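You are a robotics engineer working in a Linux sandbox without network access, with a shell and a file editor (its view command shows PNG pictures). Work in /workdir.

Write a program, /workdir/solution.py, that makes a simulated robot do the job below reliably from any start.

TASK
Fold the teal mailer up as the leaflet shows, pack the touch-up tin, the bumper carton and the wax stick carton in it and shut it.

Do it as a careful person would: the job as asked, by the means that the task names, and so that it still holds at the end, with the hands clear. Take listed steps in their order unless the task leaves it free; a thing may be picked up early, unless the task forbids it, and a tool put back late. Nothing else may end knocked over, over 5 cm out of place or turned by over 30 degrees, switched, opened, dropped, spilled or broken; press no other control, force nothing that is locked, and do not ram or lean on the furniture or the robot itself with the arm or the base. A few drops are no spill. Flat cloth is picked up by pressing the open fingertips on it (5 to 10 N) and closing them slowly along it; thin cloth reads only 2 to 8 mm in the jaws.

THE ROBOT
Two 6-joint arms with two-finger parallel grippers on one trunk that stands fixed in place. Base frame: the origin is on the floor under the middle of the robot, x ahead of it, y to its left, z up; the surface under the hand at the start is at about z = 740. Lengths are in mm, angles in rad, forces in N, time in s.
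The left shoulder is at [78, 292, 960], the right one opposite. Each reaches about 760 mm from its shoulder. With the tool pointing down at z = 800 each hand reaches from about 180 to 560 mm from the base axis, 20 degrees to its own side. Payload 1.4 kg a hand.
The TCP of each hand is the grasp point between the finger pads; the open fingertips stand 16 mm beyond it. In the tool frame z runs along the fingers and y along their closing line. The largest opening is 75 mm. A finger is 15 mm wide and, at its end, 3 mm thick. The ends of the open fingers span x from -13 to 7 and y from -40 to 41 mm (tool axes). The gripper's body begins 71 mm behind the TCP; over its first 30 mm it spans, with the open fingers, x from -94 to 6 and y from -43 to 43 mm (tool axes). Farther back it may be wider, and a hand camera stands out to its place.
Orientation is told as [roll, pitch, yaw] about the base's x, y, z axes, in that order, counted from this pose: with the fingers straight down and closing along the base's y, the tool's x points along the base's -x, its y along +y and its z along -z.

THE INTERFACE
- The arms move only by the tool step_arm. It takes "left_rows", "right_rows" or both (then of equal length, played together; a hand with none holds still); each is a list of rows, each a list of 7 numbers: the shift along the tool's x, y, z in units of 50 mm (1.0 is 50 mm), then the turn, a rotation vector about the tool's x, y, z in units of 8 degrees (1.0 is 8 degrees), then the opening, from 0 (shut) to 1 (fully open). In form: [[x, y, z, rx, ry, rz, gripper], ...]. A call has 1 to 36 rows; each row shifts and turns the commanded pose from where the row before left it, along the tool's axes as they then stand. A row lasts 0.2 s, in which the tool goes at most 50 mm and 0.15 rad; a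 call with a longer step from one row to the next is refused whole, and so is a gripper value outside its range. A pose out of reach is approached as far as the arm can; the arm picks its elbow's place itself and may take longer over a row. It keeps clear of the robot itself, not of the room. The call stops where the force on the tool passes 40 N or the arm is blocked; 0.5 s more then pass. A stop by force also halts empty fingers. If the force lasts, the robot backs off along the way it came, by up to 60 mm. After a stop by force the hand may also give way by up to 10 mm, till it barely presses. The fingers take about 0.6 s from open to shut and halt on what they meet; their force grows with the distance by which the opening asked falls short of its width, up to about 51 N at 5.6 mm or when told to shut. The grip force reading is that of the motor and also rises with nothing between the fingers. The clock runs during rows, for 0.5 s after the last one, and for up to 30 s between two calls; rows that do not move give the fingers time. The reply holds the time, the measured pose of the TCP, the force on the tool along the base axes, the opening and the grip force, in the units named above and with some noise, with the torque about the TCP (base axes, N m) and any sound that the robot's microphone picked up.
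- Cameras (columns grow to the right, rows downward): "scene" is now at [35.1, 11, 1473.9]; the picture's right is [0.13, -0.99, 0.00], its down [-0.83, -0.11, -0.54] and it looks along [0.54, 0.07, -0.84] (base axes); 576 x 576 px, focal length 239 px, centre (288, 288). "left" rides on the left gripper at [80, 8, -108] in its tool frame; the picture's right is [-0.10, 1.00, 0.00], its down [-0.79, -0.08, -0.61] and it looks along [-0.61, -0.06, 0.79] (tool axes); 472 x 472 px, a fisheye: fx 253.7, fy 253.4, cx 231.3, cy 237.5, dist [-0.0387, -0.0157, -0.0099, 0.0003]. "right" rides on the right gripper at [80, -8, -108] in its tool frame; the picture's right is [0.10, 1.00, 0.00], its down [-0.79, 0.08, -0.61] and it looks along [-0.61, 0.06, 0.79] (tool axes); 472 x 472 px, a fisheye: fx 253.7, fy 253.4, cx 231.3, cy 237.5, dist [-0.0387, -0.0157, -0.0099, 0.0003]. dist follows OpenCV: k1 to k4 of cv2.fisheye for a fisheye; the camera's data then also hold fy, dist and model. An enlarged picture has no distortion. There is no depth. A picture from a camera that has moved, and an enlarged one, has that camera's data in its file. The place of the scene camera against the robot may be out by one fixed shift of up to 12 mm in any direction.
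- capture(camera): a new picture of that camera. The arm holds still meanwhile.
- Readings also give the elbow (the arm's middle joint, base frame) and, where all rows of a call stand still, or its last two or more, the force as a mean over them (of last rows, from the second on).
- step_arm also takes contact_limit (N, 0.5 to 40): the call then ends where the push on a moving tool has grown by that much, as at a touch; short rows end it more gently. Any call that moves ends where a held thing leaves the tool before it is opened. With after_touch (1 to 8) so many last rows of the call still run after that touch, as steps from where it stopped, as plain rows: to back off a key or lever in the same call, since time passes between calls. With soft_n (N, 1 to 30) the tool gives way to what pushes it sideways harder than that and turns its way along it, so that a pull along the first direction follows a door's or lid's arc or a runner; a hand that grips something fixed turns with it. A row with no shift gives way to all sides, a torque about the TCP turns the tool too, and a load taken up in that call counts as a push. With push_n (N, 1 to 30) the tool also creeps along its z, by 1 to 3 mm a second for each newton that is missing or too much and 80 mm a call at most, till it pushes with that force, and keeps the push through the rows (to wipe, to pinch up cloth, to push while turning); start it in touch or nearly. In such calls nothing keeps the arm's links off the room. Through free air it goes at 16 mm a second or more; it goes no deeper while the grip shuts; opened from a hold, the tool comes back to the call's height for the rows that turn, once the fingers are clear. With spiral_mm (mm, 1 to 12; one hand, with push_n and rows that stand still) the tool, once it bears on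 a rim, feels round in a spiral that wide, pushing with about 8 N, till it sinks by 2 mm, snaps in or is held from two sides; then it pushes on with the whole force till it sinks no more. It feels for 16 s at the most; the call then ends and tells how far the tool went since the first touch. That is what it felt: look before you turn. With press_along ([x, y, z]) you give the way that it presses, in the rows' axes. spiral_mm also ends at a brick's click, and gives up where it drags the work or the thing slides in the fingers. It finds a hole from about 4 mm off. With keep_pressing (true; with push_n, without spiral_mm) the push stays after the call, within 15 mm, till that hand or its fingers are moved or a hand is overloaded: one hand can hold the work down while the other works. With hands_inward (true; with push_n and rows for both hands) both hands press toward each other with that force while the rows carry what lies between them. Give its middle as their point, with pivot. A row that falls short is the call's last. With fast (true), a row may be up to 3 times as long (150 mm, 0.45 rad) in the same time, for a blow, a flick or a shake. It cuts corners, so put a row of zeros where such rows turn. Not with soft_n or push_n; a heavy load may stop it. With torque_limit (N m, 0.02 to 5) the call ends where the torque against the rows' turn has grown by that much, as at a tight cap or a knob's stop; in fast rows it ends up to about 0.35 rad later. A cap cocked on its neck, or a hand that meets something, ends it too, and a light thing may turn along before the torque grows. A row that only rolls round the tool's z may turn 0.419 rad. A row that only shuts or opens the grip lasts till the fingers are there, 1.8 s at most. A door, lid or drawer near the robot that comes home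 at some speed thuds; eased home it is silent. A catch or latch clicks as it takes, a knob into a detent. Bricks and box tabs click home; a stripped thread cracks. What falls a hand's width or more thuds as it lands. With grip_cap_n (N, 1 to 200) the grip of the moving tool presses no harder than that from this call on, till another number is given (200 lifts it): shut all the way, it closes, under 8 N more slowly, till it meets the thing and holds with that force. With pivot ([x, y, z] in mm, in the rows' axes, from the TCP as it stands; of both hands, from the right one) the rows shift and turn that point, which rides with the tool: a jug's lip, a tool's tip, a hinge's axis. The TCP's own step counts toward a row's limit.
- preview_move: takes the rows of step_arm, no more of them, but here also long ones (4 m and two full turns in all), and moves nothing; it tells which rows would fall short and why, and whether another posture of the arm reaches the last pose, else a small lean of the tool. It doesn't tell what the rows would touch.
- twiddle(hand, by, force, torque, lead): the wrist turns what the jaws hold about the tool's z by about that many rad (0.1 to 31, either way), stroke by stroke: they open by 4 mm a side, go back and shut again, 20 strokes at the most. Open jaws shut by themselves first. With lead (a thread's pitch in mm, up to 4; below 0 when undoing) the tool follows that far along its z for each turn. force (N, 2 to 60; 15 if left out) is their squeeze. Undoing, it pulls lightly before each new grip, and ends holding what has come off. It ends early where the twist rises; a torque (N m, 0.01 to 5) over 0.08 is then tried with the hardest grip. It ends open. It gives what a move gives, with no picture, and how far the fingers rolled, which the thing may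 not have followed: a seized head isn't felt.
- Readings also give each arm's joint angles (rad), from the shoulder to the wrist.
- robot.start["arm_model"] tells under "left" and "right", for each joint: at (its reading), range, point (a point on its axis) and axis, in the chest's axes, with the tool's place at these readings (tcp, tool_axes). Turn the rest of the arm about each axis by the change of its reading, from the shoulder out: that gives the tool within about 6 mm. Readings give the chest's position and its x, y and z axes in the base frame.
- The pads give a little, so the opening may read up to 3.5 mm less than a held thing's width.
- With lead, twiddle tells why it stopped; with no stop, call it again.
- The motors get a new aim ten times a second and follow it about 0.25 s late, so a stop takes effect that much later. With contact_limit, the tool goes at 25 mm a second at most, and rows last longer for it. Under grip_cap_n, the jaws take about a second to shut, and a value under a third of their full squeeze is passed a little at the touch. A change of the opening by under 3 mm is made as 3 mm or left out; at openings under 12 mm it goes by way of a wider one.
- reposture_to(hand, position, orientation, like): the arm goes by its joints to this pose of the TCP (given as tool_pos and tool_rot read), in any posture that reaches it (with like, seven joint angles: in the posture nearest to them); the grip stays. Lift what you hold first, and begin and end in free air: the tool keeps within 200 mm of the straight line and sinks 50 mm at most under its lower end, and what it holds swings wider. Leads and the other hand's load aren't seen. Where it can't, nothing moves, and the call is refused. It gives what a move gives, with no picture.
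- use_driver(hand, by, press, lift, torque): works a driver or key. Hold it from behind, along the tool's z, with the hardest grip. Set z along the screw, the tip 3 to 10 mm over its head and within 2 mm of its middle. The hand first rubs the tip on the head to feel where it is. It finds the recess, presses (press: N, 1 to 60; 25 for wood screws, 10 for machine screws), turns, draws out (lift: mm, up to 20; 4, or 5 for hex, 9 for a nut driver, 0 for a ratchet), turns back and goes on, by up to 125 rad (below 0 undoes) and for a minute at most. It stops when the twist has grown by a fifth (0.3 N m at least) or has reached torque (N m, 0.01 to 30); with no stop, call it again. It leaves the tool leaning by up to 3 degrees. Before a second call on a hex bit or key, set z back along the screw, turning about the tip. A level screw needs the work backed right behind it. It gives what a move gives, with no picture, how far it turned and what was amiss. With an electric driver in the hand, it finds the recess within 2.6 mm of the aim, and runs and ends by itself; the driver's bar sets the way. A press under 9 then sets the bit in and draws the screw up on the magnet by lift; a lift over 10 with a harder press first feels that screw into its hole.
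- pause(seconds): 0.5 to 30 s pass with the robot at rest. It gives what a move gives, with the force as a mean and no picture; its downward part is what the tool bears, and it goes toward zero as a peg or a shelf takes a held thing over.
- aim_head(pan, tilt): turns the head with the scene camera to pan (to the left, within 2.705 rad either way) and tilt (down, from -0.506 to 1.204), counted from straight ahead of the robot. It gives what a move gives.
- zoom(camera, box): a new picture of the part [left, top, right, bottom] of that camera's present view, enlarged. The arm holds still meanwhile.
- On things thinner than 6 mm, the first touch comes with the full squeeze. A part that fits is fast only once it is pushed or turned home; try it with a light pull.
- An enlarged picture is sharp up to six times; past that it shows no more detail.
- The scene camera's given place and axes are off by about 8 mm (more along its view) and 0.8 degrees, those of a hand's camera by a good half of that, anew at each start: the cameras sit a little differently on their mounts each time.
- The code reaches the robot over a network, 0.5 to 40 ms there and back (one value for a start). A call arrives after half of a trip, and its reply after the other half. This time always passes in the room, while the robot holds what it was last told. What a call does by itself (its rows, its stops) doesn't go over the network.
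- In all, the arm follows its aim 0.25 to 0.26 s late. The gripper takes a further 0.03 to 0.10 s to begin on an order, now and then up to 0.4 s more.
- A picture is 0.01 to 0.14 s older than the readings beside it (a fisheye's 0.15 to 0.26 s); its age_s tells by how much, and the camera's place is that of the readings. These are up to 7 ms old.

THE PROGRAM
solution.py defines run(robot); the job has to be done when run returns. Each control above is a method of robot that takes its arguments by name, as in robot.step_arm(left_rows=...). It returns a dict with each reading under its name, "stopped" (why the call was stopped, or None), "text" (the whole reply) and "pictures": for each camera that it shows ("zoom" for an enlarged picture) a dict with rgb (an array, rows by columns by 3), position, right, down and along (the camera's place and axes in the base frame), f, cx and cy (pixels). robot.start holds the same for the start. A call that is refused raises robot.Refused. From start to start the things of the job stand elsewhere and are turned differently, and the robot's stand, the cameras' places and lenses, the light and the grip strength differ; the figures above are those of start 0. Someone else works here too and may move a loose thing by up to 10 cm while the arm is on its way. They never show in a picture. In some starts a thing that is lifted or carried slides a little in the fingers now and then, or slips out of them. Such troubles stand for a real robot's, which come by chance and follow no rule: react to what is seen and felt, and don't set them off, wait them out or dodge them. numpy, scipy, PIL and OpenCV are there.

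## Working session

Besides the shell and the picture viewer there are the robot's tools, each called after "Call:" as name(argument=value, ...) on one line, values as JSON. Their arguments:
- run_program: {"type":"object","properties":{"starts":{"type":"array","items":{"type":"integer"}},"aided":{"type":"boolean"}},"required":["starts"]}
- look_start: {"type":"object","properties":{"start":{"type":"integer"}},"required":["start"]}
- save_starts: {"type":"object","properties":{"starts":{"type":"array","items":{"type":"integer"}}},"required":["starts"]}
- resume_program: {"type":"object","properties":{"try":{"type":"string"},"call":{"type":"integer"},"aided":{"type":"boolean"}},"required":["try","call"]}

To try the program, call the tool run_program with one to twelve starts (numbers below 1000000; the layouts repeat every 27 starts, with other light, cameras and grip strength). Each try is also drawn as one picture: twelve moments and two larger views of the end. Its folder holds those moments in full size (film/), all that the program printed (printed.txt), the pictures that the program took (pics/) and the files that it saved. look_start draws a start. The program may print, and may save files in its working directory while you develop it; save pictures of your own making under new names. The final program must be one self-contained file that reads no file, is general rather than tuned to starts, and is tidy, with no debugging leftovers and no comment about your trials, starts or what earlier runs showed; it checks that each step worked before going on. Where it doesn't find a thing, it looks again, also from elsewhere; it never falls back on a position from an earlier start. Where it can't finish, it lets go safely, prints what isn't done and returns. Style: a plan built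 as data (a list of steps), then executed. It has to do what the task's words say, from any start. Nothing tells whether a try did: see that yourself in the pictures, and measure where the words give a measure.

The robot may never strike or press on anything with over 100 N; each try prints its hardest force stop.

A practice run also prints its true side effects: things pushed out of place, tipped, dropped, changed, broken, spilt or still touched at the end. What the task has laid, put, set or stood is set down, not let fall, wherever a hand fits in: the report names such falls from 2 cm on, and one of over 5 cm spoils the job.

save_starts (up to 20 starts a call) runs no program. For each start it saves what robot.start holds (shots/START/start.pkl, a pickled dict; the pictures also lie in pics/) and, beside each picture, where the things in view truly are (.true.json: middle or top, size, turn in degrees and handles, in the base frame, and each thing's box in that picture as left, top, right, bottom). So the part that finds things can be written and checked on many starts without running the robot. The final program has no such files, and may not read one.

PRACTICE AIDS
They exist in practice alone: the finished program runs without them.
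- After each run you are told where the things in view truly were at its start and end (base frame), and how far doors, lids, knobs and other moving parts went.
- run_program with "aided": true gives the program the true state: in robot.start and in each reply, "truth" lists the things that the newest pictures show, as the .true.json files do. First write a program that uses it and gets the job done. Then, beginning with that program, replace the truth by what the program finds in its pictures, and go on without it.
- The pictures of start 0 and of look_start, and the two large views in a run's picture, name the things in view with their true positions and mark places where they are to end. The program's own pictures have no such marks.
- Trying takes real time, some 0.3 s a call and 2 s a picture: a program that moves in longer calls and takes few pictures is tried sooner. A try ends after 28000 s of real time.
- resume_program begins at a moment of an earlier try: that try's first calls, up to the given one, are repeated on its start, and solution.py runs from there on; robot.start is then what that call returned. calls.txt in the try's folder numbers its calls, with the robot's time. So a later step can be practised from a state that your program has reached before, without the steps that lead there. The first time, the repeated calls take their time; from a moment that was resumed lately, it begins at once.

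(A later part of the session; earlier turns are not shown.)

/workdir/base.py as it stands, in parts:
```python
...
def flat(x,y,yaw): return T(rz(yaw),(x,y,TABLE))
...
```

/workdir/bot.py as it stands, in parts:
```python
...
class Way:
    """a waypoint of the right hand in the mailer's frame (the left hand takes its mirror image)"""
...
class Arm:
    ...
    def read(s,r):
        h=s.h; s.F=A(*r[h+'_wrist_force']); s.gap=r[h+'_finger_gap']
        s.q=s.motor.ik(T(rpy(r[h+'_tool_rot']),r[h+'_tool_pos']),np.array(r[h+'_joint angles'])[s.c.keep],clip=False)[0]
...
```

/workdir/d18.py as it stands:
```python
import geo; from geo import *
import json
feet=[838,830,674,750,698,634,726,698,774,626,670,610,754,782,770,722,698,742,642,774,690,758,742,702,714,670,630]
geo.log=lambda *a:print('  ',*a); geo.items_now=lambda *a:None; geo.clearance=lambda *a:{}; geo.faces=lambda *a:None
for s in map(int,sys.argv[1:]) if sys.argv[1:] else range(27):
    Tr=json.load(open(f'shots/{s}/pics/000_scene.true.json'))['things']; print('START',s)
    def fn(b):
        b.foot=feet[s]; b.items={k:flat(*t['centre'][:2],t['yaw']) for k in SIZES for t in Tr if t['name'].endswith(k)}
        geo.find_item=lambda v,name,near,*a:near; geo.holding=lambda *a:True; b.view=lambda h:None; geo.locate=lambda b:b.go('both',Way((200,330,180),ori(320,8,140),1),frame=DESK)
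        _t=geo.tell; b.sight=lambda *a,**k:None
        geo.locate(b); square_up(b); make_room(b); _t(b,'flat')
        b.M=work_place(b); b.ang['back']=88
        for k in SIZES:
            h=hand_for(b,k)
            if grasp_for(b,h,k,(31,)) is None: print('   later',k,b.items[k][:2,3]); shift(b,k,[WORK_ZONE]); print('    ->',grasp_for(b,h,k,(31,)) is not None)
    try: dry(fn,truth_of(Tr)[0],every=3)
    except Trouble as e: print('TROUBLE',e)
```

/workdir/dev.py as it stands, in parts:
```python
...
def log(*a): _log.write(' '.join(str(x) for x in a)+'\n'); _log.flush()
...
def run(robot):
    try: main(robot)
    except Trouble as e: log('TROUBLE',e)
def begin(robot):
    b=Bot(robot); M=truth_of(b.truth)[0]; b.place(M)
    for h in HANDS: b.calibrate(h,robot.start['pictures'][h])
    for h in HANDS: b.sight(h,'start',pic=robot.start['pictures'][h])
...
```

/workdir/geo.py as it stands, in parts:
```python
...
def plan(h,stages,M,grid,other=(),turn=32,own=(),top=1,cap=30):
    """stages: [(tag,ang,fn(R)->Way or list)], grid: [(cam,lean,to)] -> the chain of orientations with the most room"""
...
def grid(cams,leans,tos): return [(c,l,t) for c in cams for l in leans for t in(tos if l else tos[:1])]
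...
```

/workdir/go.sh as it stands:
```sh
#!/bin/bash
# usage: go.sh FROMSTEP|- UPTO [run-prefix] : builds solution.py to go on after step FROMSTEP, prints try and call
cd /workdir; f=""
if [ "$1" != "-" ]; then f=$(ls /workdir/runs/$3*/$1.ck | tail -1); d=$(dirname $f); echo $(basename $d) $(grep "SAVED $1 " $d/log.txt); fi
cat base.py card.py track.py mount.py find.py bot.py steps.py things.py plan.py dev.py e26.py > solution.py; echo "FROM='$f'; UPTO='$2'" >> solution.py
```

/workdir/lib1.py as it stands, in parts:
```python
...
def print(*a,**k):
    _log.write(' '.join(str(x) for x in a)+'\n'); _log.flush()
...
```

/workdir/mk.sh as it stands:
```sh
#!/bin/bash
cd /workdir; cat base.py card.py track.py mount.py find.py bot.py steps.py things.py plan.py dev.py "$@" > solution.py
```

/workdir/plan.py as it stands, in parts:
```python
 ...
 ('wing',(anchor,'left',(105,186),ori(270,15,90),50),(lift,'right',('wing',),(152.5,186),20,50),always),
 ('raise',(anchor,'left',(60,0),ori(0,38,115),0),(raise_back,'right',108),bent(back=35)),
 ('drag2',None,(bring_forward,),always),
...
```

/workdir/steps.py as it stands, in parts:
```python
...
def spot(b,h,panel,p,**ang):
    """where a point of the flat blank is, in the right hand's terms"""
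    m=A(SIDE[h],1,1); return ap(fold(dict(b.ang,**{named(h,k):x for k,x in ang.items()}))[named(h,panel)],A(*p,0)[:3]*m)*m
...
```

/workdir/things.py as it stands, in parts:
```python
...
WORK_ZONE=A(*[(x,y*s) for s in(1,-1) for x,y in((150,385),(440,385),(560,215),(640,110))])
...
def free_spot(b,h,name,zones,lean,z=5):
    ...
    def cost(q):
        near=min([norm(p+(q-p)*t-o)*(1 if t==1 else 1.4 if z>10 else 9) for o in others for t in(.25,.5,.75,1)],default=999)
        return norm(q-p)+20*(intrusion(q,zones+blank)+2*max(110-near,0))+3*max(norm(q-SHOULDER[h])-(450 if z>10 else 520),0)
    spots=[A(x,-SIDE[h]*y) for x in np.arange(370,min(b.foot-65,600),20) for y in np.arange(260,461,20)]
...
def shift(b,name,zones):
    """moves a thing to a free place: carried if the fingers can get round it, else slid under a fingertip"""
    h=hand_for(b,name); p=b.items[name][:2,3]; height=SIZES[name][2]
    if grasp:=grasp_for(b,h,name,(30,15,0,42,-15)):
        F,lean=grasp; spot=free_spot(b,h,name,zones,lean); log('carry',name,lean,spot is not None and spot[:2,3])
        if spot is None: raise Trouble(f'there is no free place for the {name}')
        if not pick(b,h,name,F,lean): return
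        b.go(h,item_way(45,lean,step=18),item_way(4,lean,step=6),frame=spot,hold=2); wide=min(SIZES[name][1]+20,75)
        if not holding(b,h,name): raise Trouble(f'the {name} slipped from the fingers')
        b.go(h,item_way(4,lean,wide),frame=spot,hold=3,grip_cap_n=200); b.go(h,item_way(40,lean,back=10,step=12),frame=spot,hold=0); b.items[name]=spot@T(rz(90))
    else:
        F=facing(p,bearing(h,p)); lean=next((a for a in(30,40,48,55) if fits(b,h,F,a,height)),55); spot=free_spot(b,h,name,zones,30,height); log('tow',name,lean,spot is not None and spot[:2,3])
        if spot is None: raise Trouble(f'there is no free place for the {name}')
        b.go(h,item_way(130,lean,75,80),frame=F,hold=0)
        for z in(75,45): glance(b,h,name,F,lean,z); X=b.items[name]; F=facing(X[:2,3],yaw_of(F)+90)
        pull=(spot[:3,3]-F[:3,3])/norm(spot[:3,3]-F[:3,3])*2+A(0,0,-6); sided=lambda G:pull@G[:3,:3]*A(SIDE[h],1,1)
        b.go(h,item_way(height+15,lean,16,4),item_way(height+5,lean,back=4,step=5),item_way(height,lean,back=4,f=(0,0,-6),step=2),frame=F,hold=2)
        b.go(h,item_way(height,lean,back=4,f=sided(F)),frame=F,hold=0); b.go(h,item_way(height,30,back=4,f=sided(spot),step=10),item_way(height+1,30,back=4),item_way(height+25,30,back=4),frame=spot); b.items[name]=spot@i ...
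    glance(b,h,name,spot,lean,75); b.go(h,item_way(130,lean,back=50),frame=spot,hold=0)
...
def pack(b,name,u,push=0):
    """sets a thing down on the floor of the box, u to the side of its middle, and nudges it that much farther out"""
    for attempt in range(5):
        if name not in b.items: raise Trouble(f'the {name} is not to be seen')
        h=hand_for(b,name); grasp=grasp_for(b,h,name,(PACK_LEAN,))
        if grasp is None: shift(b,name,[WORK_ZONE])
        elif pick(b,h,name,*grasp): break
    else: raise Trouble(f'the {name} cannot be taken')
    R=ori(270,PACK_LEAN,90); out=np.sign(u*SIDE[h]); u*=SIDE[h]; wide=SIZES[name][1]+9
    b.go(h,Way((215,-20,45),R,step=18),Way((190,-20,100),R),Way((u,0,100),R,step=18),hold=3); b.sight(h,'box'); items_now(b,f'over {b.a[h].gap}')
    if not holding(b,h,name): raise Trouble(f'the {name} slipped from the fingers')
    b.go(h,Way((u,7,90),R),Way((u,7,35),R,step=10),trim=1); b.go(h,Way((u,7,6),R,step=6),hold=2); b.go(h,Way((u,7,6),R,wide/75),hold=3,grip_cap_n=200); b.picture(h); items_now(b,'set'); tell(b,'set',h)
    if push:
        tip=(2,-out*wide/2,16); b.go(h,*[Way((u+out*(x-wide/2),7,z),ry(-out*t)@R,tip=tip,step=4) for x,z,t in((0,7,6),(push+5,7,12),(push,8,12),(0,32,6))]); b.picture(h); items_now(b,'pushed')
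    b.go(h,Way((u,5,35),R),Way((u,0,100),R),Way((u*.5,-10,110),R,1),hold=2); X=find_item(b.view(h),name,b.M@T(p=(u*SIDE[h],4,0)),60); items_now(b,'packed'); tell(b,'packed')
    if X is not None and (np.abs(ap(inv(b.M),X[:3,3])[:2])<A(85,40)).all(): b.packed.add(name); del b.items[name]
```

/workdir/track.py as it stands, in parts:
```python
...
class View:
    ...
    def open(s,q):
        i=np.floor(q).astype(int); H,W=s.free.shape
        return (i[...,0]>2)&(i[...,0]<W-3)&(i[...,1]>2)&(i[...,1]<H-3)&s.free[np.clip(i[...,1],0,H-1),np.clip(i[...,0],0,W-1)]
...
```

```bash
cd /workdir; python3 - <<'E'
s=open('things.py').read()
s=s.replace("+3*max(norm(q-SHOULDER[h])-(450 if z>10 else 520),0)","+(25 if z>10 else 3)*max(norm(q-SHOULDER[h])-(460 if z>10 else 520),0)")
s=s.replace("if grasp is None: shift(b,name,[WORK_ZONE])","if grasp is None: shift(b,name,[])").replace("/norm(spot[:3,3]-F[:3,3])*2","/max(norm(spot[:3,3]-F[:3,3]),1)*2")
open('things.py','w').write(s)
E
sed -i 's/shift(b,k,\[WORK_ZONE\])/shift(b,k,[])/' d18.py
timeout 550 python3 d18.py 1 $(seq 12 26) 2>&1 | tr '\n' ' ' | sed 's/START/\n/g; s/ carton//g; s/ stick//g; s/  */ /g; s/\. / /g; s/\.\]/]/g; s/[lr]:far=[0-9]*//g' | cut -c1-420
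cat > d19.py <<'E'
from geo import *
for x in(285,328):
    M=flat(x,0,-90)
    for p in((60,0),(60,-20),(70,-25),(80,-20)):
        st=[(f'{a}',{'back':a,'right wing':33},lambda R:Way((*p,2),R,0)) for a in(108,)]
        print(x,p,end=' '); plan('left',st,M,grid((0,345,330,20,40),(20,30,38,46),(115,130,145,160,180)),own=('base',),top=3)
E
python3 d19.py | tr '\n' ' ' | sed 's/\(285\|328\) /\n\1 /g'
```

```text
 1 carry bumper 30 [ 490 -420] carry tin 30 [570 320] flat  later wax [ 714 -113] tow wax 55 [ 510 -300] -> True end  
 12 tow wax 40 [ 510 -440] dragged 6 [-130 30] [125 -85]  carry bumper 30 [ 570 -340] flat  later tin [694 330] carry tin 42 [570 320] -> True end  
 13 carry bumper 30 [ 570 -320] dragged 7 [-85 30] [200 -30]  
 14 carry tin 30 [550 340] 
 15 carry bumper 30 [ 370 -460] carry tin 30 [550 340] 
 16 carry tin 30 [570 320] dragged 9 [-200 30] [85 0]  body l=33 later wax [ 641 -254] carry wax 42 [ 570 -260] -> True end  
 17 carry bumper 0 [ 370 -460] later wax [ 627 -228] tow wax 30 [ 510 -300] -> True end  
 18 carry tin 30 [570 320] dragged 8 [-200 -30] [85 30]  carry bumper -15 [ 370 -460] 
 19 carry tin 30 [570 320] dragged 6 [-200 30] [130 0]  
 20 carry tin 30 [570 320] dragged 8 [-125 90] [160 30]  
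 21 carry tin 30 [550 340] later wax [ 647 -384] tow wax 30 [ 510 -380] -> True end  
 22 carry tin 30 [590 280] flat  later wax [ 601 -294] carry wax 15 [ 570 -300] -> True end  
 23 carry wax 30 [ 550 -340] carry tin 30 [570 320] flat  
 24 carry bumper 30 [ 590 -300] dragged 6 [-160 30] [125 90]  carry tin 30 [570 320] carry wax 30 [ 510 -400] flat  
 25 carry wax 30 [ 490 -420] 
 26 carry wax 30 [ 550 -340] carry bumper -15 [ 370 -460] dragged 7 [-125 90] [160 0]  

285 (60, 0) 108:(0, 30, 115) 14 body; 108:(0, 30, 130) 13 rail/lid; 108:(0, 38, 145) 10 rail/lid; 
285 (60, -20) 108:(0, 46, 160) 14 body; 108:(0, 20, 115) 12 body; 108:(0, 38, 160) 12 rail/lid; 
285 (70, -25) 108:(0, 38, 160) 14 body; 108:(0, 20, 130) 11 body; 108:(345, 38, 145) 11 rail/lid; 
285 (80, -20) 108:(0, 46, 160) 14 body; 108:(0, 20, 115) 12 body; 108:(0, 38, 160) 12 rail/lid; 
328 (60, 0) 108:(0, 38, 115) 20 f-1/base; 108:(0, 38, 130) 19 f-1/base; 108:(0, 30, 115) 19 rail/lid; 
328 (60, -20) 108:(0, 30, 130) 21 f-0/base; 108:(0, 30, 115) 21 f-0/base; 108:(0, 38, 145) 20 f-1/base; 
328 (70, -25) 108:(0, 30, 130) 21 f-0/base; 108:(0, 30, 115) 21 f-0/base; 108:(0, 38, 145) 20 f-1/base; 
328 (80, -20) 108:(0, 30, 130) 21 f-0/base; 108:(0, 30, 115) 21 f-0/base; 108:(0, 30, 145) 21 wrist2/tuck; 
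```

```bash
cd /workdir; sed -i "s/(60,0),ori(0,38,115)/(60,0),ori(0,31,120)/" plan.py; python3 - <<'E'
s=open('dev.py').read()
s=s.replace("    except Trouble as e: log('TROUBLE',e)\n","    except Trouble as e: log('TROUBLE',e)\n    except Exception:\n        import traceback; log(traceback.format_exc()[-700:])\n")
open('dev.py','w').write(s)
E
./go.sh - end
```

```text
(no output)
```

Call:
run_program(starts=[0,6,11,12], aided=true)

```text
start 0: the program ran to its end; ended at 233 s after 138 calls; force stops 0; side effects: kit box right front ear is still touched; kit box left roll is still touched; kit box left inner is still touched; kit box flap is still touched; kit box left back ear is still touched; picture: runs/084_start0/film.png
truly, at the start (base frame, mm): teal mailer middle [440.0, 57.0, 741.0], turned -71.0 degrees; touch-up tin middle [645.0, 437.0, 751.0], turned 155.0 degrees; teal mailer inside top [444.0, 58.0, 743.0], turned -71.0 degrees; bumper carton middle [640.0, -152.0, 750.0], turned 142.0 degrees; wax stick carton middle [466.0, -243.0, 749.0], turned 179.0 degrees; teal mailer right front ear middle [397.0, -91.0, 741.0], turned to -0.0 degrees (shut 90.0, open 0.0); teal mailer front wall middle [355.0, 26.0, 741.0], turned to 0.0 degrees (shut 90.0, open 0.0); teal mailer left front ear middle [314.0, 145.0, 741.0], turned to -0.0 degrees (shut 90.0, open 0.0); teal mailer right outer wall middle [486.0, -74.0, 741.0], turned to -0.0 degrees (shut 90.0, open 0.0); teal mailer right wall top middle [498.0, -109.0, 741.0], turned to 0.0 degrees (shut 90.0, open 0.0); teal mailer left wall top middle [382.0, 222.0, 741.0], turned to 0.0 degrees (shut 90.0, open 0.0); teal mailer left outer wall middle [394.0, 187.0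, 741.0], turned to -0.0 degrees (shut 90.0, open 0.0); teal mailer left inner wall middle [369.0, 258.0, 741.0], turned to 0.0 degrees (shut 90.0, open 0.0); teal mailer right inner wall middle [511.0, -144.0, 741.0], turned to 0.0 degrees (shut 90.0, open 0.0); teal mailer left back ear middle [483.0, 204.0, 741.0], turned to 0.0 degrees (shut 90.0, open 0.0); teal mailer right back ear middle [566.0, -32.0, 741.0], turned to 0.0 degrees (shut 90.0, open 0.0)
truly, at the end (base frame, mm): teal mailer middle [399.0, 4.0, 758.0], turned -91.0 degrees; touch-up tin middle [645.0, 437.0, 751.0], turned 155.0 degrees; teal mailer inside top [403.0, 4.0, 759.0], turned -91.0 degrees; bumper carton middle [586.0, -276.0, 750.0], turned -180.0 degrees; wax stick carton middle [512.0, -394.0, 749.0], turned 168.0 degrees; teal mailer left inner wall middle [401.0, 216.0, 741.0], turned to 0.4 degrees (shut 90.0, open 0.0); teal mailer right front ear middle [308.0, -119.0, 771.0], turned to -14.4 degrees (shut 90.0, open 0.0); teal mailer left wall top middle [401.0, 178.0, 741.0], turned to -0.4 degrees (shut 90.0, open 0.0); teal mailer right lid wing middle [340.0, -102.0, 823.0], turned to 24.7 degrees (shut 90.0, open 0.0); teal mailer left outer wall middle [401.0, 141.0, 741.0], turned to 9.1 degrees (shut 90.0, open 0.0); teal mailer right outer wall middle [398.0, -132.0, 779.0], turned to -0.6 degrees (shut 90.0, open 0.0); teal mailer right wall top middle [398.0, -170.0, 785.0], turned to -0.0 degrees (shut 90.0, open 0.0); teal mailer left back ear middle [438.0, 120.0, 775.0], turned to -60.9 degrees (shut 90.0, open 0.0); teal mailer left lid wing middle [349.0, 130.0, 799.0], turned to -10.2 degrees (shut 90.0, open 0.0); teal mailer right inner wall middle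 [397.0, -207.0, 790.0], turned to 0.2 degrees (shut 90.0, open 0.0); teal mailer left front ear middle [311.0, 129.0, 742.0], turned to 8.6 degrees (shut 90.0, open 0.0)
truly, parts that move: teal mailer right front ear turns from 90 (shut) to 0 (open) degrees: -0 at the start, -14.4 to -0 on the way, -14.4 at the end; teal mailer front wall turns from 90 (shut) to 0 (open) degrees: 0 at the start, 0 to 0 on the way, 0 at the end; teal mailer left front ear turns from 90 (shut) to 0 (open) degrees: -0 at the start, -0 to 8.6 on the way, 8.6 at the end; teal mailer right outer wall turns from 90 (shut) to 0 (open) degrees: -0 at the start, -0.6 to 0.3 on the way, -0.6 at the end; teal mailer right wall top turns from 90 (shut) to 0 (open) degrees: 0 at the start, -0.2 to 0.5 on the way, -0 at the end; teal mailer left wall top turns from 90 (shut) to 0 (open) degrees: 0 at the start, -0.6 to 0.4 on the way, -0.4 at the end; teal mailer left outer wall turns from 90 (shut) to 0 (open) degrees: -0 at the start, -0.7 to 9.1 on the way, 9.1 at the end; teal mailer left inner wall turns from 90 (shut) to 0 (open) degrees: 0 at the start, 0 to 0.6 on the way, 0.4 at the end

start 6: the program ran to its end; ended at 310 s after 190 calls; force stops 0; side effects: kit box left roll is still touched; kit box left inner is still touched; kit box left back ear is still touched; picture: runs/084_start6/film.png
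truly, at the start (base frame, mm): teal mailer middle [474.0, -93.0, 741.0], turned 34.0 degrees; touch-up tin middle [476.0, 261.0, 751.0], turned 165.0 degrees; teal mailer inside top [472.0, -90.0, 743.0], turned 34.0 degrees; bumper carton middle [509.0, -363.0, 750.0], turned -17.0 degrees; wax stick carton middle [647.0, -328.0, 749.0], turned -174.0 degrees; teal mailer tuck flap middle [326.0, 128.0, 741.0], turned to -0.0 degrees (shut 90.0, open 0.0); teal mailer lid middle [374.0, 57.0, 741.0], turned to -0.0 degrees (shut 90.0, open 0.0); teal mailer left lid wing middle [276.0, -8.0, 741.0], turned to 0.0 degrees (shut 90.0, open 0.0); teal mailer left inner wall middle [297.0, -211.0, 741.0], turned to 0.0 degrees (shut 90.0, open 0.0); teal mailer left wall top middle [328.0, -191.0, 741.0], turned to 0.0 degrees (shut 90.0, open 0.0); teal mailer back wall middle [423.0, -17.0, 741.0], turned to -0.0 degrees (shut 90.0, open 0.0); teal mailer left outer wall middle [359.0, -170.0, 741.0], turned to -0.0 degrees (shut 90.0, open 0.0); teal mailer right lid wing middle [472.0, 122.0, 741.0], turned to 0.0 degrees (shut 90.0, open 0.0); teal mailer left front ear middle [420.0, -237.0, 741.0], turned to -0.0 degrees (shut 90.0, open 0.0); teal mailer left back ear middle [320.0, -88.0, 741.0], turned to 0.0 degrees (shut 90.0, open 0.0); teal mailer right back ear middle [528.0, 51.0, 741.0], turned to 0.0 degrees (shut 90.0, open 0.0)
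truly, at the end (base frame, mm): teal mailer middle [401.0, 0.0, 741.0], turned -91.0 degrees; touch-up tin middle [552.0, 332.0, 751.0], turned 173.0 degrees; teal mailer inside top [405.0, 0.0, 743.0], turned -91.0 degrees; bumper carton middle [528.0, -383.0, 750.0], turned -11.0 degrees; wax stick carton middle [647.0, -328.0, 749.0], turned -174.0 degrees; teal mailer left inner wall middle [405.0, 213.0, 741.0], turned to 0.6 degrees (shut 90.0, open 0.0); teal mailer left wall top middle [405.0, 176.0, 741.0], turned to -0.6 degrees (shut 90.0, open 0.0); teal mailer left outer wall middle [404.0, 138.0, 741.0], turned to 0.0 degrees (shut 90.0, open 0.0); teal mailer right lid wing middle [340.0, -112.0, 791.0], turned to 33.1 degrees (shut 90.0, open 0.0); teal mailer left back ear middle [441.0, 115.0, 775.0], turned to -52.7 degrees (shut 90.0, open 0.0); teal mailer right back ear middle [435.0, -117.0, 774.0], turned to -48.5 degrees (shut 90.0, open 0.0); teal mailer left lid wing middle [356.0, 118.0, 809.0], turned to -17.0 degrees (shut 90.0, open 0.0); teal mailer left front ear middle [314.0, 127.0, 742.0], turned to 1.1 degrees (shut 90.0, open 0.0); teal mailer lid middle [350.0, 1.0, 803.0], turned to 0.5 degrees (shut 90.0, open 0.0); teal mailer right outer wall middle [398.0, -138.0, 742.0], turned to 0.0 degrees (shut 90.0, open 0.0); teal mailer right wall top middle [397.0, -176.0, 742.0], turned to -0.0 degrees (shut 90.0, open 0.0)
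truly, parts that move: teal mailer tuck flap turns from 90 (shut) to 0 (open) degrees: -0 at the start, -0 to 0.1 on the way, 0.1 at the end; teal mailer lid turns from 90 (shut) to 0 (open) degrees: -0 at the start, -0.3 to 8.3 on the way, 0.5 at the end; teal mailer left lid wing turns from 90 (shut) to 0 (open) degrees: 0 at the start, -17 to 0.1 on the way, -17 at the end; teal mailer left inner wall turns from 90 (shut) to 0 (open) degrees: 0 at the start, 0 to 0.7 on the way, 0.6 at the end; teal mailer left wall top turns from 90 (shut) to 0 (open) degrees: 0 at the start, -0.6 to 0.4 on the way, -0.6 at the end; teal mailer back wall turns from 90 (shut) to 0 (open) degrees: -0 at the start, -0.1 to 162.8 on the way, 150.1 at the end; teal mailer left outer wall turns from 90 (shut) to 0 (open) degrees: -0 at the start, -0.4 to 0.1 on the way, 0 at the end; teal mailer right lid wing turns from 90 (shut) to 0 (open) degrees: 0 at the start, 0 to 63.2 on the way, 33.1 at the end

start 11: the program ran to its end; ended at 76 s after 68 calls; force stops 0; side effects: none; picture: runs/084_start11/film.png
truly, at the start (base frame, mm): teal mailer middle [264.0, 10.0, 741.0], turned -65.0 degrees; touch-up tin middle [365.0, 314.0, 751.0], turned 30.0 degrees; teal mailer inside top [267.0, 12.0, 743.0], turned -65.0 degrees; bumper carton middle [282.0, -309.0, 750.0], turned -162.0 degrees; wax stick carton middle [519.0, -268.0, 749.0], turned 126.0 degrees; teal mailer back wall middle [346.0, 49.0, 741.0], turned to -0.0 degrees (shut 90.0, open 0.0); teal mailer right inner wall middle [354.0, -183.0, 741.0], turned to 0.0 degrees (shut 90.0, open 0.0); teal mailer right wall top middle [338.0, -149.0, 741.0], turned to 0.0 degrees (shut 90.0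, open 0.0); teal mailer left back ear middle [292.0, 161.0, 741.0], turned to 0.0 degrees (shut 90.0, open 0.0); teal mailer lid middle [427.0, 87.0, 741.0], turned to -0.0 degrees (shut 90.0, open 0.0); teal mailer right outer wall middle [322.0, -115.0, 741.0], turned to -0.0 degrees (shut 90.0, open 0.0); teal mailer right front ear middle [236.0, -141.0, 741.0], turned to -0.0 degrees (shut 90.0, open 0.0); teal mailer left lid wing middle [377.0, 193.0, 741.0], turned to 0.0 degrees (shut 90.0, open 0.0); teal mailer left outer wall middle [205.0, 135.0, 741.0], turned to -0.0 degrees (shut 90.0, open 0.0); teal mailer left wall top middle [189.0, 169.0, 741.0], turned to 0.0 degrees (shut 90.0, open 0.0); teal mailer right back ear middle [398.0, -65.0, 741.0], turned to 0.0 degrees (shut 90.0, open 0.0)
truly, at the end (base frame, mm): teal mailer middle [291.0, 3.0, 741.0], turned -87.0 degrees; touch-up tin middle [365.0, 314.0, 751.0], turned 30.0 degrees; teal mailer inside top [295.0, 3.0, 743.0], turned -87.0 degrees; bumper carton middle [282.0, -309.0, 750.0], turned -162.0 degrees; wax stick carton middle [519.0, -268.0, 749.0], turned 126.0 degrees; teal mailer left back ear middle [374.0, 132.0, 742.0], turned to 0.0 degrees (shut 90.0, open 0.0); teal mailer right wall top middle [301.0, -173.0, 742.0], turned to 0.6 degrees (shut 90.0, open 0.0); teal mailer right outer wall middle [299.0, -135.0, 741.0], turned to -0.0 degrees (shut 90.0, open 0.0); teal mailer right inner wall middle [303.0, -210.0, 742.0], turned to -0.0 degrees (shut 90.0, open 0.0); teal mailer right back ear middle [387.0, -118.0, 742.0], turned to 0.0 degrees (shut 90.0, open 0.0); teal mailer left lid wing middle [465.0, 130.0, 742.0], turned to 0.1 degrees (shut 90.0, open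 0.0); teal mailer left outer wall middle [284.0, 140.0, 742.0], turned to 0.0 degrees (shut 90.0, open 0.0); teal mailer left wall top middle [282.0, 178.0, 742.0], turned to -0.0 degrees (shut 90.0, open 0.0); teal mailer back wall middle [382.0, 7.0, 741.0], turned to -0.0 degrees (shut 90.0, open 0.0); teal mailer right front ear middle [208.0, -127.0, 742.0], turned to 0.0 degrees (shut 90.0, open 0.0); teal mailer left inner wall middle [280.0, 215.0, 742.0], turned to -0.0 degrees (shut 90.0, open 0.0)
truly, parts that move: teal mailer back wall turns from 90 (shut) to 0 (open) degrees: -0 at the start, -0 to -0 on the way, -0 at the end; teal mailer right inner wall turns from 90 (shut) to 0 (open) degrees: 0 at the start, 0 to 0 on the way, -0 at the end; teal mailer right wall top turns from 90 (shut) to 0 (open) degrees: 0 at the start, 0 to 0.6 on the way, 0.6 at the end; teal mailer left back ear turns from 90 (shut) to 0 (open) degrees: 0 at the start, 0 to 0 on the way, 0 at the end; teal mailer lid turns from 90 (shut) to 0 (open) degrees: -0 at the start, -0 to -0 on the way, 0 at the end; teal mailer right outer wall turns from 90 (shut) to 0 (open) degrees: -0 at the start, -0 to -0 on the way, -0 at the end; teal mailer right front ear turns from 90 (shut) to 0 (open) degrees: -0 at the start, -0 to -0 on the way, 0 at the end; teal mailer left lid wing turns from 90 (shut) to 0 (open) degrees: 0 at the start, 0 to 0.1 on the way, 0.1 at the end

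start 12: the program ran to its end; ended at 188 s after 109 calls; force stops 0; side effects: kit box is still touched; picture: runs/084_start12/film.png
truly, at the start (base frame, mm): teal mailer middle [433.0, 77.0, 741.0], turned -55.0 degrees; touch-up tin middle [694.0, 330.0, 751.0], turned -61.0 degrees; teal mailer inside top [436.0, 79.0, 743.0], turned -55.0 degrees; bumper carton middle [468.0, -335.0, 750.0], turned 161.0 degrees; wax stick carton middle [651.0, -54.0, 749.0], turned -43.0 degrees; teal mailer left outer wall middle [353.0, 189.0, 741.0], turned to -0.0 degrees (shut 90.0, open 0.0); teal mailer left wall top middle [331.0, 220.0, 741.0], turned to 0.0 degrees (shut 90.0, open 0.0); teal mailer right front ear middle [432.0, -77.0, 741.0], turned to -0.0 degrees (shut 90.0, open 0.0); teal mailer left inner wall middle [310.0, 251.0, 741.0], turned to 0.0 degrees (shut 90.0, open 0.0); teal mailer front wall middle [359.0, 24.0, 741.0], turned to 0.0 degrees (shut 90.0, open 0.0); teal mailer left front ear middle [288.0, 127.0, 741.0], turned to -0.0 degrees (shut 90.0, open 0.0); teal mailer left back ear middle [434.0, 230.0, 741.0], turned to 0.0 degrees (shut 90.0, open 0.0); teal mailer right outer wall middle [513.0, -36.0, 741.0], turned to -0.0 degrees (shut 90.0, open 0.0); teal mailer back wall middle [507.0, 129.0, 741.0], turned to -0.0 degrees (shut 90.0, open 0.0); teal mailer left lid wing middle [512.0, 277.0, 741.0], turned to 0.0 degrees (shut 90.0, open 0.0); teal mailer right wall top middle [535.0, -67.0, 741.0], turned to 0.0 degrees (shut 90.0, open 0.0)
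truly, at the end (base frame, mm): teal mailer middle [333.0, 2.0, 741.0], turned -88.0 degrees; touch-up tin middle [694.0, 330.0, 751.0], turned -61.0 degrees; teal mailer inside top [337.0, 2.0, 743.0], turned -88.0 degrees; bumper carton middle [567.0, -337.0, 750.0], turned 176.0 degrees; wax stick carton middle [501.0, -430.0, 749.0], turned -88.0 degrees; teal mailer left outer wall middle [329.0, 139.0, 741.0], turned to 0.0 degrees (shut 90.0, open 0.0); teal mailer front wall middle [243.0, -1.0, 742.0], turned to 0.1 degrees (shut 90.0, open 0.0); teal mailer left front ear middle [240.0, 124.0, 742.0], turned to 0.0 degrees (shut 90.0, open 0.0); teal mailer left wall top middle [328.0, 177.0, 742.0], turned to 0.4 degrees (shut 90.0, open 0.0); teal mailer back wall middle [424.0, 4.0, 743.0], turned to 2.5 degrees (shut 90.0, open 0.0); teal mailer left back ear middle [419.0, 129.0, 743.0], turned to 0.1 degrees (shut 90.0, open 0.0); teal mailer left inner wall middle [327.0, 215.0, 742.0], turned to -0.0 degrees (shut 90.0, open 0.0); teal mailer right back ear middle [426.0, -121.0, 743.0], turned to 0.0 degrees (shut 90.0, open 0.0); teal mailer right lid wing middle [517.0, -107.0, 759.0], turned to 33.6 degrees (shut 90.0, open 0.0); teal mailer right wall top middle [338.0, -174.0, 742.0], turned to 0.5 degrees (shut 90.0, open 0.0); teal mailer right inner wall middle [339.0, -211.0, 742.0], turned to -0.0 degrees (shut 90.0, open 0.0)
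truly, parts that move: teal mailer left outer wall turns from 90 (shut) to 0 (open) degrees: -0 at the start, -0 to -0 on the way, 0 at the end; teal mailer left wall top turns from 90 (shut) to 0 (open) degrees: 0 at the start, 0 to 0.4 on the way, 0.4 at the end; teal mailer right front ear turns from 90 (shut) to 0 (open) degrees: -0 at the start, -0 to -0 on the way, 0 at the end; teal mailer left inner wall turns from 90 (shut) to 0 (open) degrees: 0 at the start, 0 to 0 on the way, -0 at the end; teal mailer front wall turns from 90 (shut) to 0 (open) degrees: 0 at the start, 0 to 0.1 on the way, 0.1 at the end; teal mailer left front ear turns from 90 (shut) to 0 (open) degrees: -0 at the start, -0 to -0 on the way, 0 at the end; teal mailer left back ear turns from 90 (shut) to 0 (open) degrees: 0 at the start, 0 to 0.1 on the way, 0.1 at the end; teal mailer right outer wall turns from 90 (shut) to 0 (open) degrees: -0 at the start, -0 to 0.1 on the way, 0 at the end
```

```bash
cd /workdir; for d in runs/084*; do echo "### $d"; grep -c . $d/log.txt; grep -E '^(==|!!|TROU|UNRE)' $d/log.txt | cut -c1-200 | tr '\n' ' '; echo; tail -4 $d/log.txt | cut -c1-250; done
```

```text
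### runs/084_start0
117
== find == drag1 == room == wing UNREACH right 6 [17.1 67.6 29.  75.7 80.7 17.4] UNREACH right 3 [16.8 75.8 29.  70.7 80.7 17. ] UNREACH right 2 [16.8 78.1 29.  68.7 80.7 17.4] UNREACH right 3 [17.5 78.1 29.  68.3 80.8 18.2] UNREACH right 3 [17.5 78.1 29.  68.3 80.8 18.2] UNREACH right 3 [17.7 75.9 29.  69.9 80.8 18.5] UNREACH right 4 [18.1 74.1 29.  70.9 80.8 18.9] UNREACH right 5 [18.9 72.7 29.  71.3 80.8 19.8] UNREACH right 5 [16.6 74.3 29.  71.8 80.7 17.3] UNREACH right 3 [16.3 73.7 29.  72.5 80.7 16.9] UNREACH right 5 [15.4 66.4 29.  77.2 80.7 16.2] == raise == drag2 == back UNREACH right 3 [30.9 76.6 29.  85.  73.3 -9.2] UNREACH right 2 [30.7 76.  29.  85.  73.1 -9.4] UNREACH right 3 [ -3.4  59.1  58.9  72.2  33.1 -10.4] == lean TROUBLE lost sight of the mailer 
SAVED back 136
== lean
[138] see r wing 23 0.09 [0. 0. 0.] rfe:0/-14 lo:0/9 lbe:-43/-61 lw:0/-10 lfe:0/9
TROUBLE lost sight of the mailer
### runs/084_start11
60
== find == drag1 TROUBLE the card does not follow the fingers 
[67] see l dragged 255 0.96 [-4.8  7.9 -0.9]
[68] see r dragged 287 0.98 [ 0.3 -0.3 -1. ]
[68] dragged 3 [-125.   90.] [160.  30.] m[291, 3, 741]-87
TROUBLE the card does not follow the fingers
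### runs/084_start12
99
== find == drag1 == room == wing UNREACH right 35 [ 14.5  67.3  29.   85.   66.4 -17.6] UNREACH right 2 [18.  75.9 29.  71.1 79.9 14.4] UNREACH right 3 [18.4 74.1 29.  72.1 80.  14.9] UNREACH right 4 [19.2 72.7 29.  72.5 80.  15.8] UNREACH right 4 [16.9 74.4 29.  73.  79.9 13.3] UNREACH right 2 [16.5 73.7 29.  73.7 79.9 12.9] UNREACH right 5 [15.4 66.4 29.  78.6 79.9 12.1] == raise TROUBLE not done: raise 
[106] 108 m[333, 2, 741]-88 back=2 | r [104.8  -1.5 115.6] e[-5.1 -8.7 -5.9] g40
[109] see r rest 248 0.91 [-0.6  1.2 -0.3]
[109] rest m[333, 2, 741]-88 rw=34
TROUBLE not done: raise
### runs/084_start6
156
== find == drag1 == room == wing UNREACH right 6 [17.5 67.6 29.  76.2 83.6 16.7] UNREACH right 3 [17.2 75.8 29.  71.1 83.6 16.3] UNREACH right 3 [17.5 77.9 29.  69.  83.6 16.9] UNREACH right 3 [18.2 77.9 29.  68.5 83.6 17.6] UNREACH right 3 [18.2 77.9 29.  68.5 83.6 17.6] UNREACH right 4 [18.5 75.7 29.  70.1 83.6 17.9] UNREACH right 5 [18.9 74.  29.  71.1 83.6 18.4] UNREACH right 6 [19.6 72.6 29.  71.5 83.7 19.2] UNREACH right 6 [17.4 74.2 29.  72.  83.6 16.8] UNREACH right 4 [17.  73.6 29.  72.6 83.6 16.4] UNREACH right 3 [16.2 75.1 29.  70.1 74.9 16.6] UNREACH right 3 [16.9 73.8 29.  70.4 74.9 17.5] UNREACH right 3 [13.8 74.9 29.  72.  74.7 13.8] UNREACH right 4 [17.  73.5 29.  72.6 83.6 16.5] UNREACH right 6 [16.4 66.3 29.  77.5 83.6 15.9] == raise == drag2 == back UNREACH right 3 [31.6 76.4 29.  85.  76.2 -8.8] UNREACH right 2 [31.3 75.9 29.  85.  76.1 -9. ] UNREACH right 3 [-2.6 58.5 59.9 71.6 35.8 -9.7] == lean TROUBLE lost sight of the mailer 
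SAVED back 188
== lean
[190] see r wing 66 0.25 [0. 0. 0.] lbe:-13/-53 rbe:5/-48 lw:0/-17
TROUBLE lost sight of the mailer
```

```bash
cd /workdir; sed -n '/== drag2/,$p' runs/084_start6/log.txt | grep -v UNRE| cut -c1-170; echo; sed -n '/== back/,$p' runs/084_start0/log.txt | grep -v UNRE| cut -c1-170; echo; sed -n '/== raise/,$p' runs/084_start12/log.txt | cut -c1-170; grep dragged runs/084_start11/log.txt | grep -v see; sed -n '/== back/,/SAVED back/p' runs/067*/log.txt | cut -c1-170
```

```text
== drag2
[155] see l drag 201 0.96 [ 0.8 -2.   2.3]
[156] see r drag 176 0.96 [ 0.2 -0.2 -0.6]
[159] see l dragged 200 0.94 [-3.1  9.8  0.2]
[160] see r dragged 188 0.98 [-3.8  0.1 -0.3]
[160] dragged 5 [-200.    0.] [200.   0.] m[404, 0, 742]-90
SAVED drag2 160
== back
[163] see l anchor 253 0.96 [-0.3  0.7  0.7]
[165] held [-1.1 -0.7 26.7] m[404, 0, 742]-90 back=42 | l [207.4  -2.1   1.9] e[-2.6 -2.1 -0.1] g50
[167] see r lid 232 0.95 [ 3.2 -1.   0.3]
[169] 100 m[403, 0, 742]-91 back=92 lfe=1 lid=2 | r [ 81.8  52.3 121.4] e[ 3.8 11.7  2.4] g0
[171] 114 m[401, 0, 742]-91 back=101 lbe=-5 lid=8 | r [ 78.3  27.5 109.3] e[ 0.3 13.2  2.2] g0
[173] 131 m[401, 0, 741]-91 back=107 lbe=-13 lid=7 | r [53.9 26.4 83.4] e[-8.1 31.7  4.7] g0
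[175] 139 m[401, 0, 741]-91 back=108 lbe=-15 lid=5 | r [41.6 32.4 67.5] e[-6.4 33.  11.3] g0
[177] 142 m[401, 0, 741]-91 | r [41.  33.3 67. ] e[ 0.9 21.1 26.2] g0
[178] 155 m[401, 0, 741]-91 back=151 lbe=-33 lw=-17 lid=1 rbe=-33 | r [41.8 -5.3 32.5] e[  1.3 -13.9  -0.2] g0
[180] 25.5 157 [ 3.6  0.4 24.5] m[401, 0, 741]-91 lbe=-37 rbe=-41 | r [42.5 -6.6 30.7] e[  2.1 -14.2  -0.3] g0
[182] 26.5 167 [-0.4 -0.5 21.7] m[401, 0, 741]-91 back=162 lbe=-77 rbe=-77 | r [ 41.7 -10.7  20. ] e[  1.3 -18.3 -11.1] g0
[188] see r rest 188 0.62 [-2.8  8.9  1.7] lbe:-13/-53 lw:0/-17 rbe:5/-49
[188] rest m[401, 0, 741]-91 lbe=-53 rbe=-49
SAVED back 188
== lean
[190] see r wing 66 0.25 [0. 0. 0.] lbe:-13/-53 rbe:5/-48 lw:0/-17
TROUBLE lost sight of the mailer

== back
[113] see l anchor 234 0.95 [-0.4 -0.8  1.2]
[115] held [ 1.2 -1.9 24.4] m[403, 2, 742]-90 back=44 | l [210.4  -2.6   0.3] e[ 0.4 -2.6 -1.7] g50
[117] see r lid 232 0.93 [ 2.  -1.3 -1. ]
[119] 100 m[400, 2, 742]-90 back=90 lfe=1 lid=5 | r [ 80.2  50.5 122.2] e[2.2 9.9 3.2] g0
[121] 114 m[399, 2, 742]-91 back=99 lbe=-4 lid=8 | r [ 76.   28.6 111.6] e[-2.  14.3  4.5] g0
[123] 131 m[399, 2, 741]-91 back=124 lbe=-1 lw=-10 lid=5 | r [57.5 -2.6 78.9] e[-4.5  2.7  0.2] g0
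[125] 139 m[399, 2, 741]-91 back=129 lid=2 | r [46.9 -0.1 65. ] e[-1.1  0.5  8.8] g0
[127] 142 m[399, 2, 741]-91 back=128 lid=1 | r [41.4 13.8 50.5] e[1.1 2.  9.5] g0
[128] 157 m[399, 2, 741]-91 back=150 lbe=-29 rbe=-29 | r [40.8 -0.2 28.8] e[-0.1 -8.4 -4.3] g0
[130] 25.5 167 [ 2.1  1.  23.2] m[399, 2, 741]-91 back=161 lbe=-67 rbe=-67 | r [40.7 -5.5 18.4] e[  0.7 -13.6 -12.3] g0
[136] see r rest 221 0.84 [-3.  11.1  2. ] lbe:-43/-48 lw:0/-10
[136] rest m[399, 2, 741]-91 lbe=-48 rbe=-44
SAVED back 136
== lean
[138] see r wing 23 0.09 [0. 0. 0.] rfe:0/-14 lo:0/9 lbe:-43/-61 lw:0/-10 lfe:0/9
TROUBLE lost sight of the mailer

== raise
[99] see l anchor 279 0.98 [ 2.4  4.5 -1.4]
[101] held [-5.6  1.4 24.5] m[333, 2, 741]-88 | l [61.9 -6.6 -1.1] e[ 1.9 -6.6 -3.1] g0
[103] see r wing 186 0.85 [-0.5 -2.1  0. ]
[104] under m[333, 2, 741]-88 | r [113.1 185.6   9.6] e[-0.1 -0.4 -0.1] g40
[105] 30 m[333, 2, 741]-88 back=20 lid=8 rw=52 | r [109.2 162.1  73.5] e[-0.7 -1.7 -1.1] g40
[106] 108 m[333, 2, 741]-88 back=2 | r [104.8  -1.5 115.6] e[-5.1 -8.7 -5.9] g40
[109] see r rest 248 0.91 [-0.6  1.2 -0.3]
[109] rest m[333, 2, 741]-88 rw=34
TROUBLE not done: raise
[12] dragged 6 [-125.   90.] [160.  30.] m[285, 2, 742]-81
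[19] dragged 3 [-125.   90.] [160.  30.] m[288, 2, 742]-84
[26] dragged 3 [-125.   90.] [160.  30.] m[290, 2, 742]-86
[33] dragged 3 [-125.   90.] [160.  30.] m[291, 3, 742]-86
[40] dragged 3 [-125.   90.] [160.  30.] m[291, 3, 742]-87
[47] dragged 3 [-125.   90.] [160.  30.] m[291, 3, 742]-87
[54] dragged 3 [-125.   90.] [160.  30.] m[291, 3, 742]-87
[61] dragged 3 [-125.   90.] [160.  30.] m[291, 3, 741]-87
[68] dragged 3 [-125.   90.] [160.  30.] m[291, 3, 741]-87
== back
[65] see l anchor 173 0.97 [-1.5  0.2 -0.3]
[67] held m[399, -1, 741]-90 | l [208.2  -3.1   1.3] e[-1.8 -3.1 -0.7] g50
[69] see r lid 238 0.92 [ 2.8 -0.5 -1.6]
[71] 100 m[399, -1, 742]-90 back=96 lid=3 | r [ 80.6  45.3 119.8] e[2.6 4.7 0.7] g0
[73] 114 m[399, -1, 742]-90 back=112 | r [ 75.7  14.  107.9] e[-2.3 -0.3  0.9] g0
[75] 131 m[399, -1, 741]-90 back=129 | r [59.4 -6.2 77.7] e[-2.6 -0.9 -1. ] g0
[77] 139 m[399, -1, 741]-90 back=134 | r [47.3 -1.9 62.4] e[-0.7 -1.3  6.2] g0
[79] 142 m[399, -1, 741]-90 lid=1 | r [40.8 14.  46.5] e[0.8 1.7 5.6] g0
[80] 152 m[399, -1, 741]-90 back=149 lbe=-28 rbe=-28 | r [40.3  6.2 31.1] e[ 0.3 -3.1 -1.3] g0
[82] 25.5 157 [ 2.   0.3 17.4] m[399, -1, 741]-90 back=154 lbe=-46 rbe=-46 | r [40.7  3.6 26.3] e[ 0.7 -4.6 -4.4] g0
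[84] 26.5 165 [ 1.6  0.1 16.8] m[399, -1, 741]-90 back=162 lbe=-75 rbe=-75 | r [40.8  0.4 19.1] e[  0.8  -7.8 -11.7] g0
UNREACH right 4 [ -3.9  56.9  63.2  70.   33.2 -10.3]
[90] see r rest 212 0.95 [-3.1  6.2  1.4]
[90] rest m[396, -1, 742]-91 lbe=-42 rbe=-42
SAVED back 90
```

```bash
cd /workdir; for s in 0 6; do sed -n '/== raise/,/SAVED/p' runs/084_start$s/log.txt | tail -6| head -5| cut -c1-170; done;  sed -n '/== wing/,/SAVED/p' runs/084_start12/log.txt | grep -v UNR | cut -c1-150; sed -n '/== wing/,/SAVED/p' runs/084_start6/log.txt | grep -v UNR | cut -c1-150; grep -A4 'parts that move' runs/084_start12/*.txt | head -3 | cut -c1-200; ls runs/084_start12 | head -60 | tr '\n' ' '
```

```text
[95] under m[339, 1, 741]-88 rw=28 | r [114.3 184.7   9.1] e[ 1.1 -1.3 -0.6] g40
[96] 30 m[339, 1, 741]-88 back=23 lid=7 rw=42 | r [108.9 162.5  73.7] e[-1.  -1.2 -0.8] g41
[97] 108 m[339, 1, 741]-88 back=101 rw=46 | r [113.6   4.1 118.8] e[ 3.7 -3.1 -2.7] g41
[100] see r rest 229 0.92 [0.3 0.  0.2]
[100] rest m[339, 1, 741]-88 back=50 lid=1 rw=25
[145] under m[339, -1, 741]-88 rw=25 | r [116.5 186.1   7.8] e[ 3.3  0.1 -1.9] g40
[146] 30 m[340, -1, 741]-88 back=22 lid=7 rw=42 | r [110.2 163.4  72.1] e[ 0.3 -0.4 -2.5] g40
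[147] 108 m[340, -1, 741]-88 back=96 rw=63 | r [113.2   6.3 119. ] e[ 3.3 -0.9 -2.5] g40
[150] see r rest 210 0.91 [0.1 0.5 0.5]
[150] rest m[340, -1, 741]-89 back=47 lid=1 rw=33
== wing
[75] see l anchor 115 1.0 [-2.3 -2.   0.1]
[77] held [-4.   1.6 23.8] m[332, 2, 742]-88 | l [102.5 182.9  -0.8] e[-2.5 -3.1 -2.8] g49
[80] see r lift 126 0.98 [-1.7  0.9  0.7]
[80] bend 0 m[332, 2, 742]-88
[82] in m[332, 2, 742]-88 | r [146.6 189.6   0.9] e[-6.   3.8  1.5] g75
[85] 17 m[332, 2, 742]-88 rw=15 | r [146.1 190.6  18.1] e[-3.9  4.8 -0.3] g75
[87] 33 m[332, 2, 742]-88 rw=44 | r [132.6 190.1  44. ] e[-10.    4.4   9.9] g68
[89] 50 m[332, 2, 742]-88 rw=54 | r [125.7 190.1  50.5] e[-5.5  4.5  3.5] g60
[93] see r lift 137 0.99 [-2.7 -0.3 -1. ]
[93] bend 29 m[332, 2, 742]-88 rw=29
SAVED wing 94
== wing
[103] see l anchor 138 0.99 [-2.8 -1.5 -0.6]
[105] held [-3.7 -1.1 24.5] m[337, 0, 742]-88 | l [103.2 184.9   0.7] e[-1.8 -1.1 -1.3] g50
[108] see r lift 117 0.99 [-1.6 -0.9  0. ]
[108] bend 0 m[337, 0, 742]-88
[110] in m[337, 0, 742]-88 | r [143.5 190.9   1. ] e[-9.1  5.2  1.6] g75
[113] 17 m[337, 0, 742]-88 rw=14 | r [143.6 192.1  16.6] e[-6.4  6.5 -1.8] g75
[115] 33 m[337, 0, 742]-88 rw=34 | r [136.  191.4  35.6] e[-6.7  5.9  1.5] g69
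[117] 50 m[337, 0, 742]-88 rw=41 | r [131.3 191.4  41.5] e[ 0.1  6.  -5.5] g61
[121] see r lift 129 0.99 [-0.1 -0.5 -1. ]
[121] bend 20 m[337, 0, 742]-88 rw=19
[125] in m[337, 0, 742]-88 | r [145.7 182.3  20.7] e[-3.5 -3.5  0.1] g73
[128] 35 m[337, 0, 742]-88 rw=33 | r [136.  179.2  25. ] e[ -6.   -6.5 -10. ] g67
[130] 50 m[337, 0, 742]-88 rw=46 | r [126.8 178.5  33.3] e[ -4.3  -7.2 -13.6] g60
[134] see r lift 127 0.99 [ 1.5  1.3 -0.2]
[134] bend 23 m[337, 0, 742]-88 rw=23
SAVED wing 135
calls.txt drag1.ck f001.pkl f001.png f002.pkl f002.png f003.pkl f003.png f004.pkl f004.png f005.pkl f005.png f006.pkl f006.png f007.pkl f007.png f008.pkl f008.png f009.pkl f009.png f010.pkl f010.png f011.pkl f011.png f012.pkl f012.png f013.pkl f013.png f014.pkl f014.png f015.pkl f015.png film film.png find.ck log.txt pics printed.txt room.ck solution.py trace.pkl v004.pkl v004.png v005.pkl v005.png v022.pkl v022.png v023.pkl v023.png v025.pkl v025.png v026.pkl v026.png v029.pkl v029.png v030.pkl v030.png v032.pkl v032.png v033.pkl 
```

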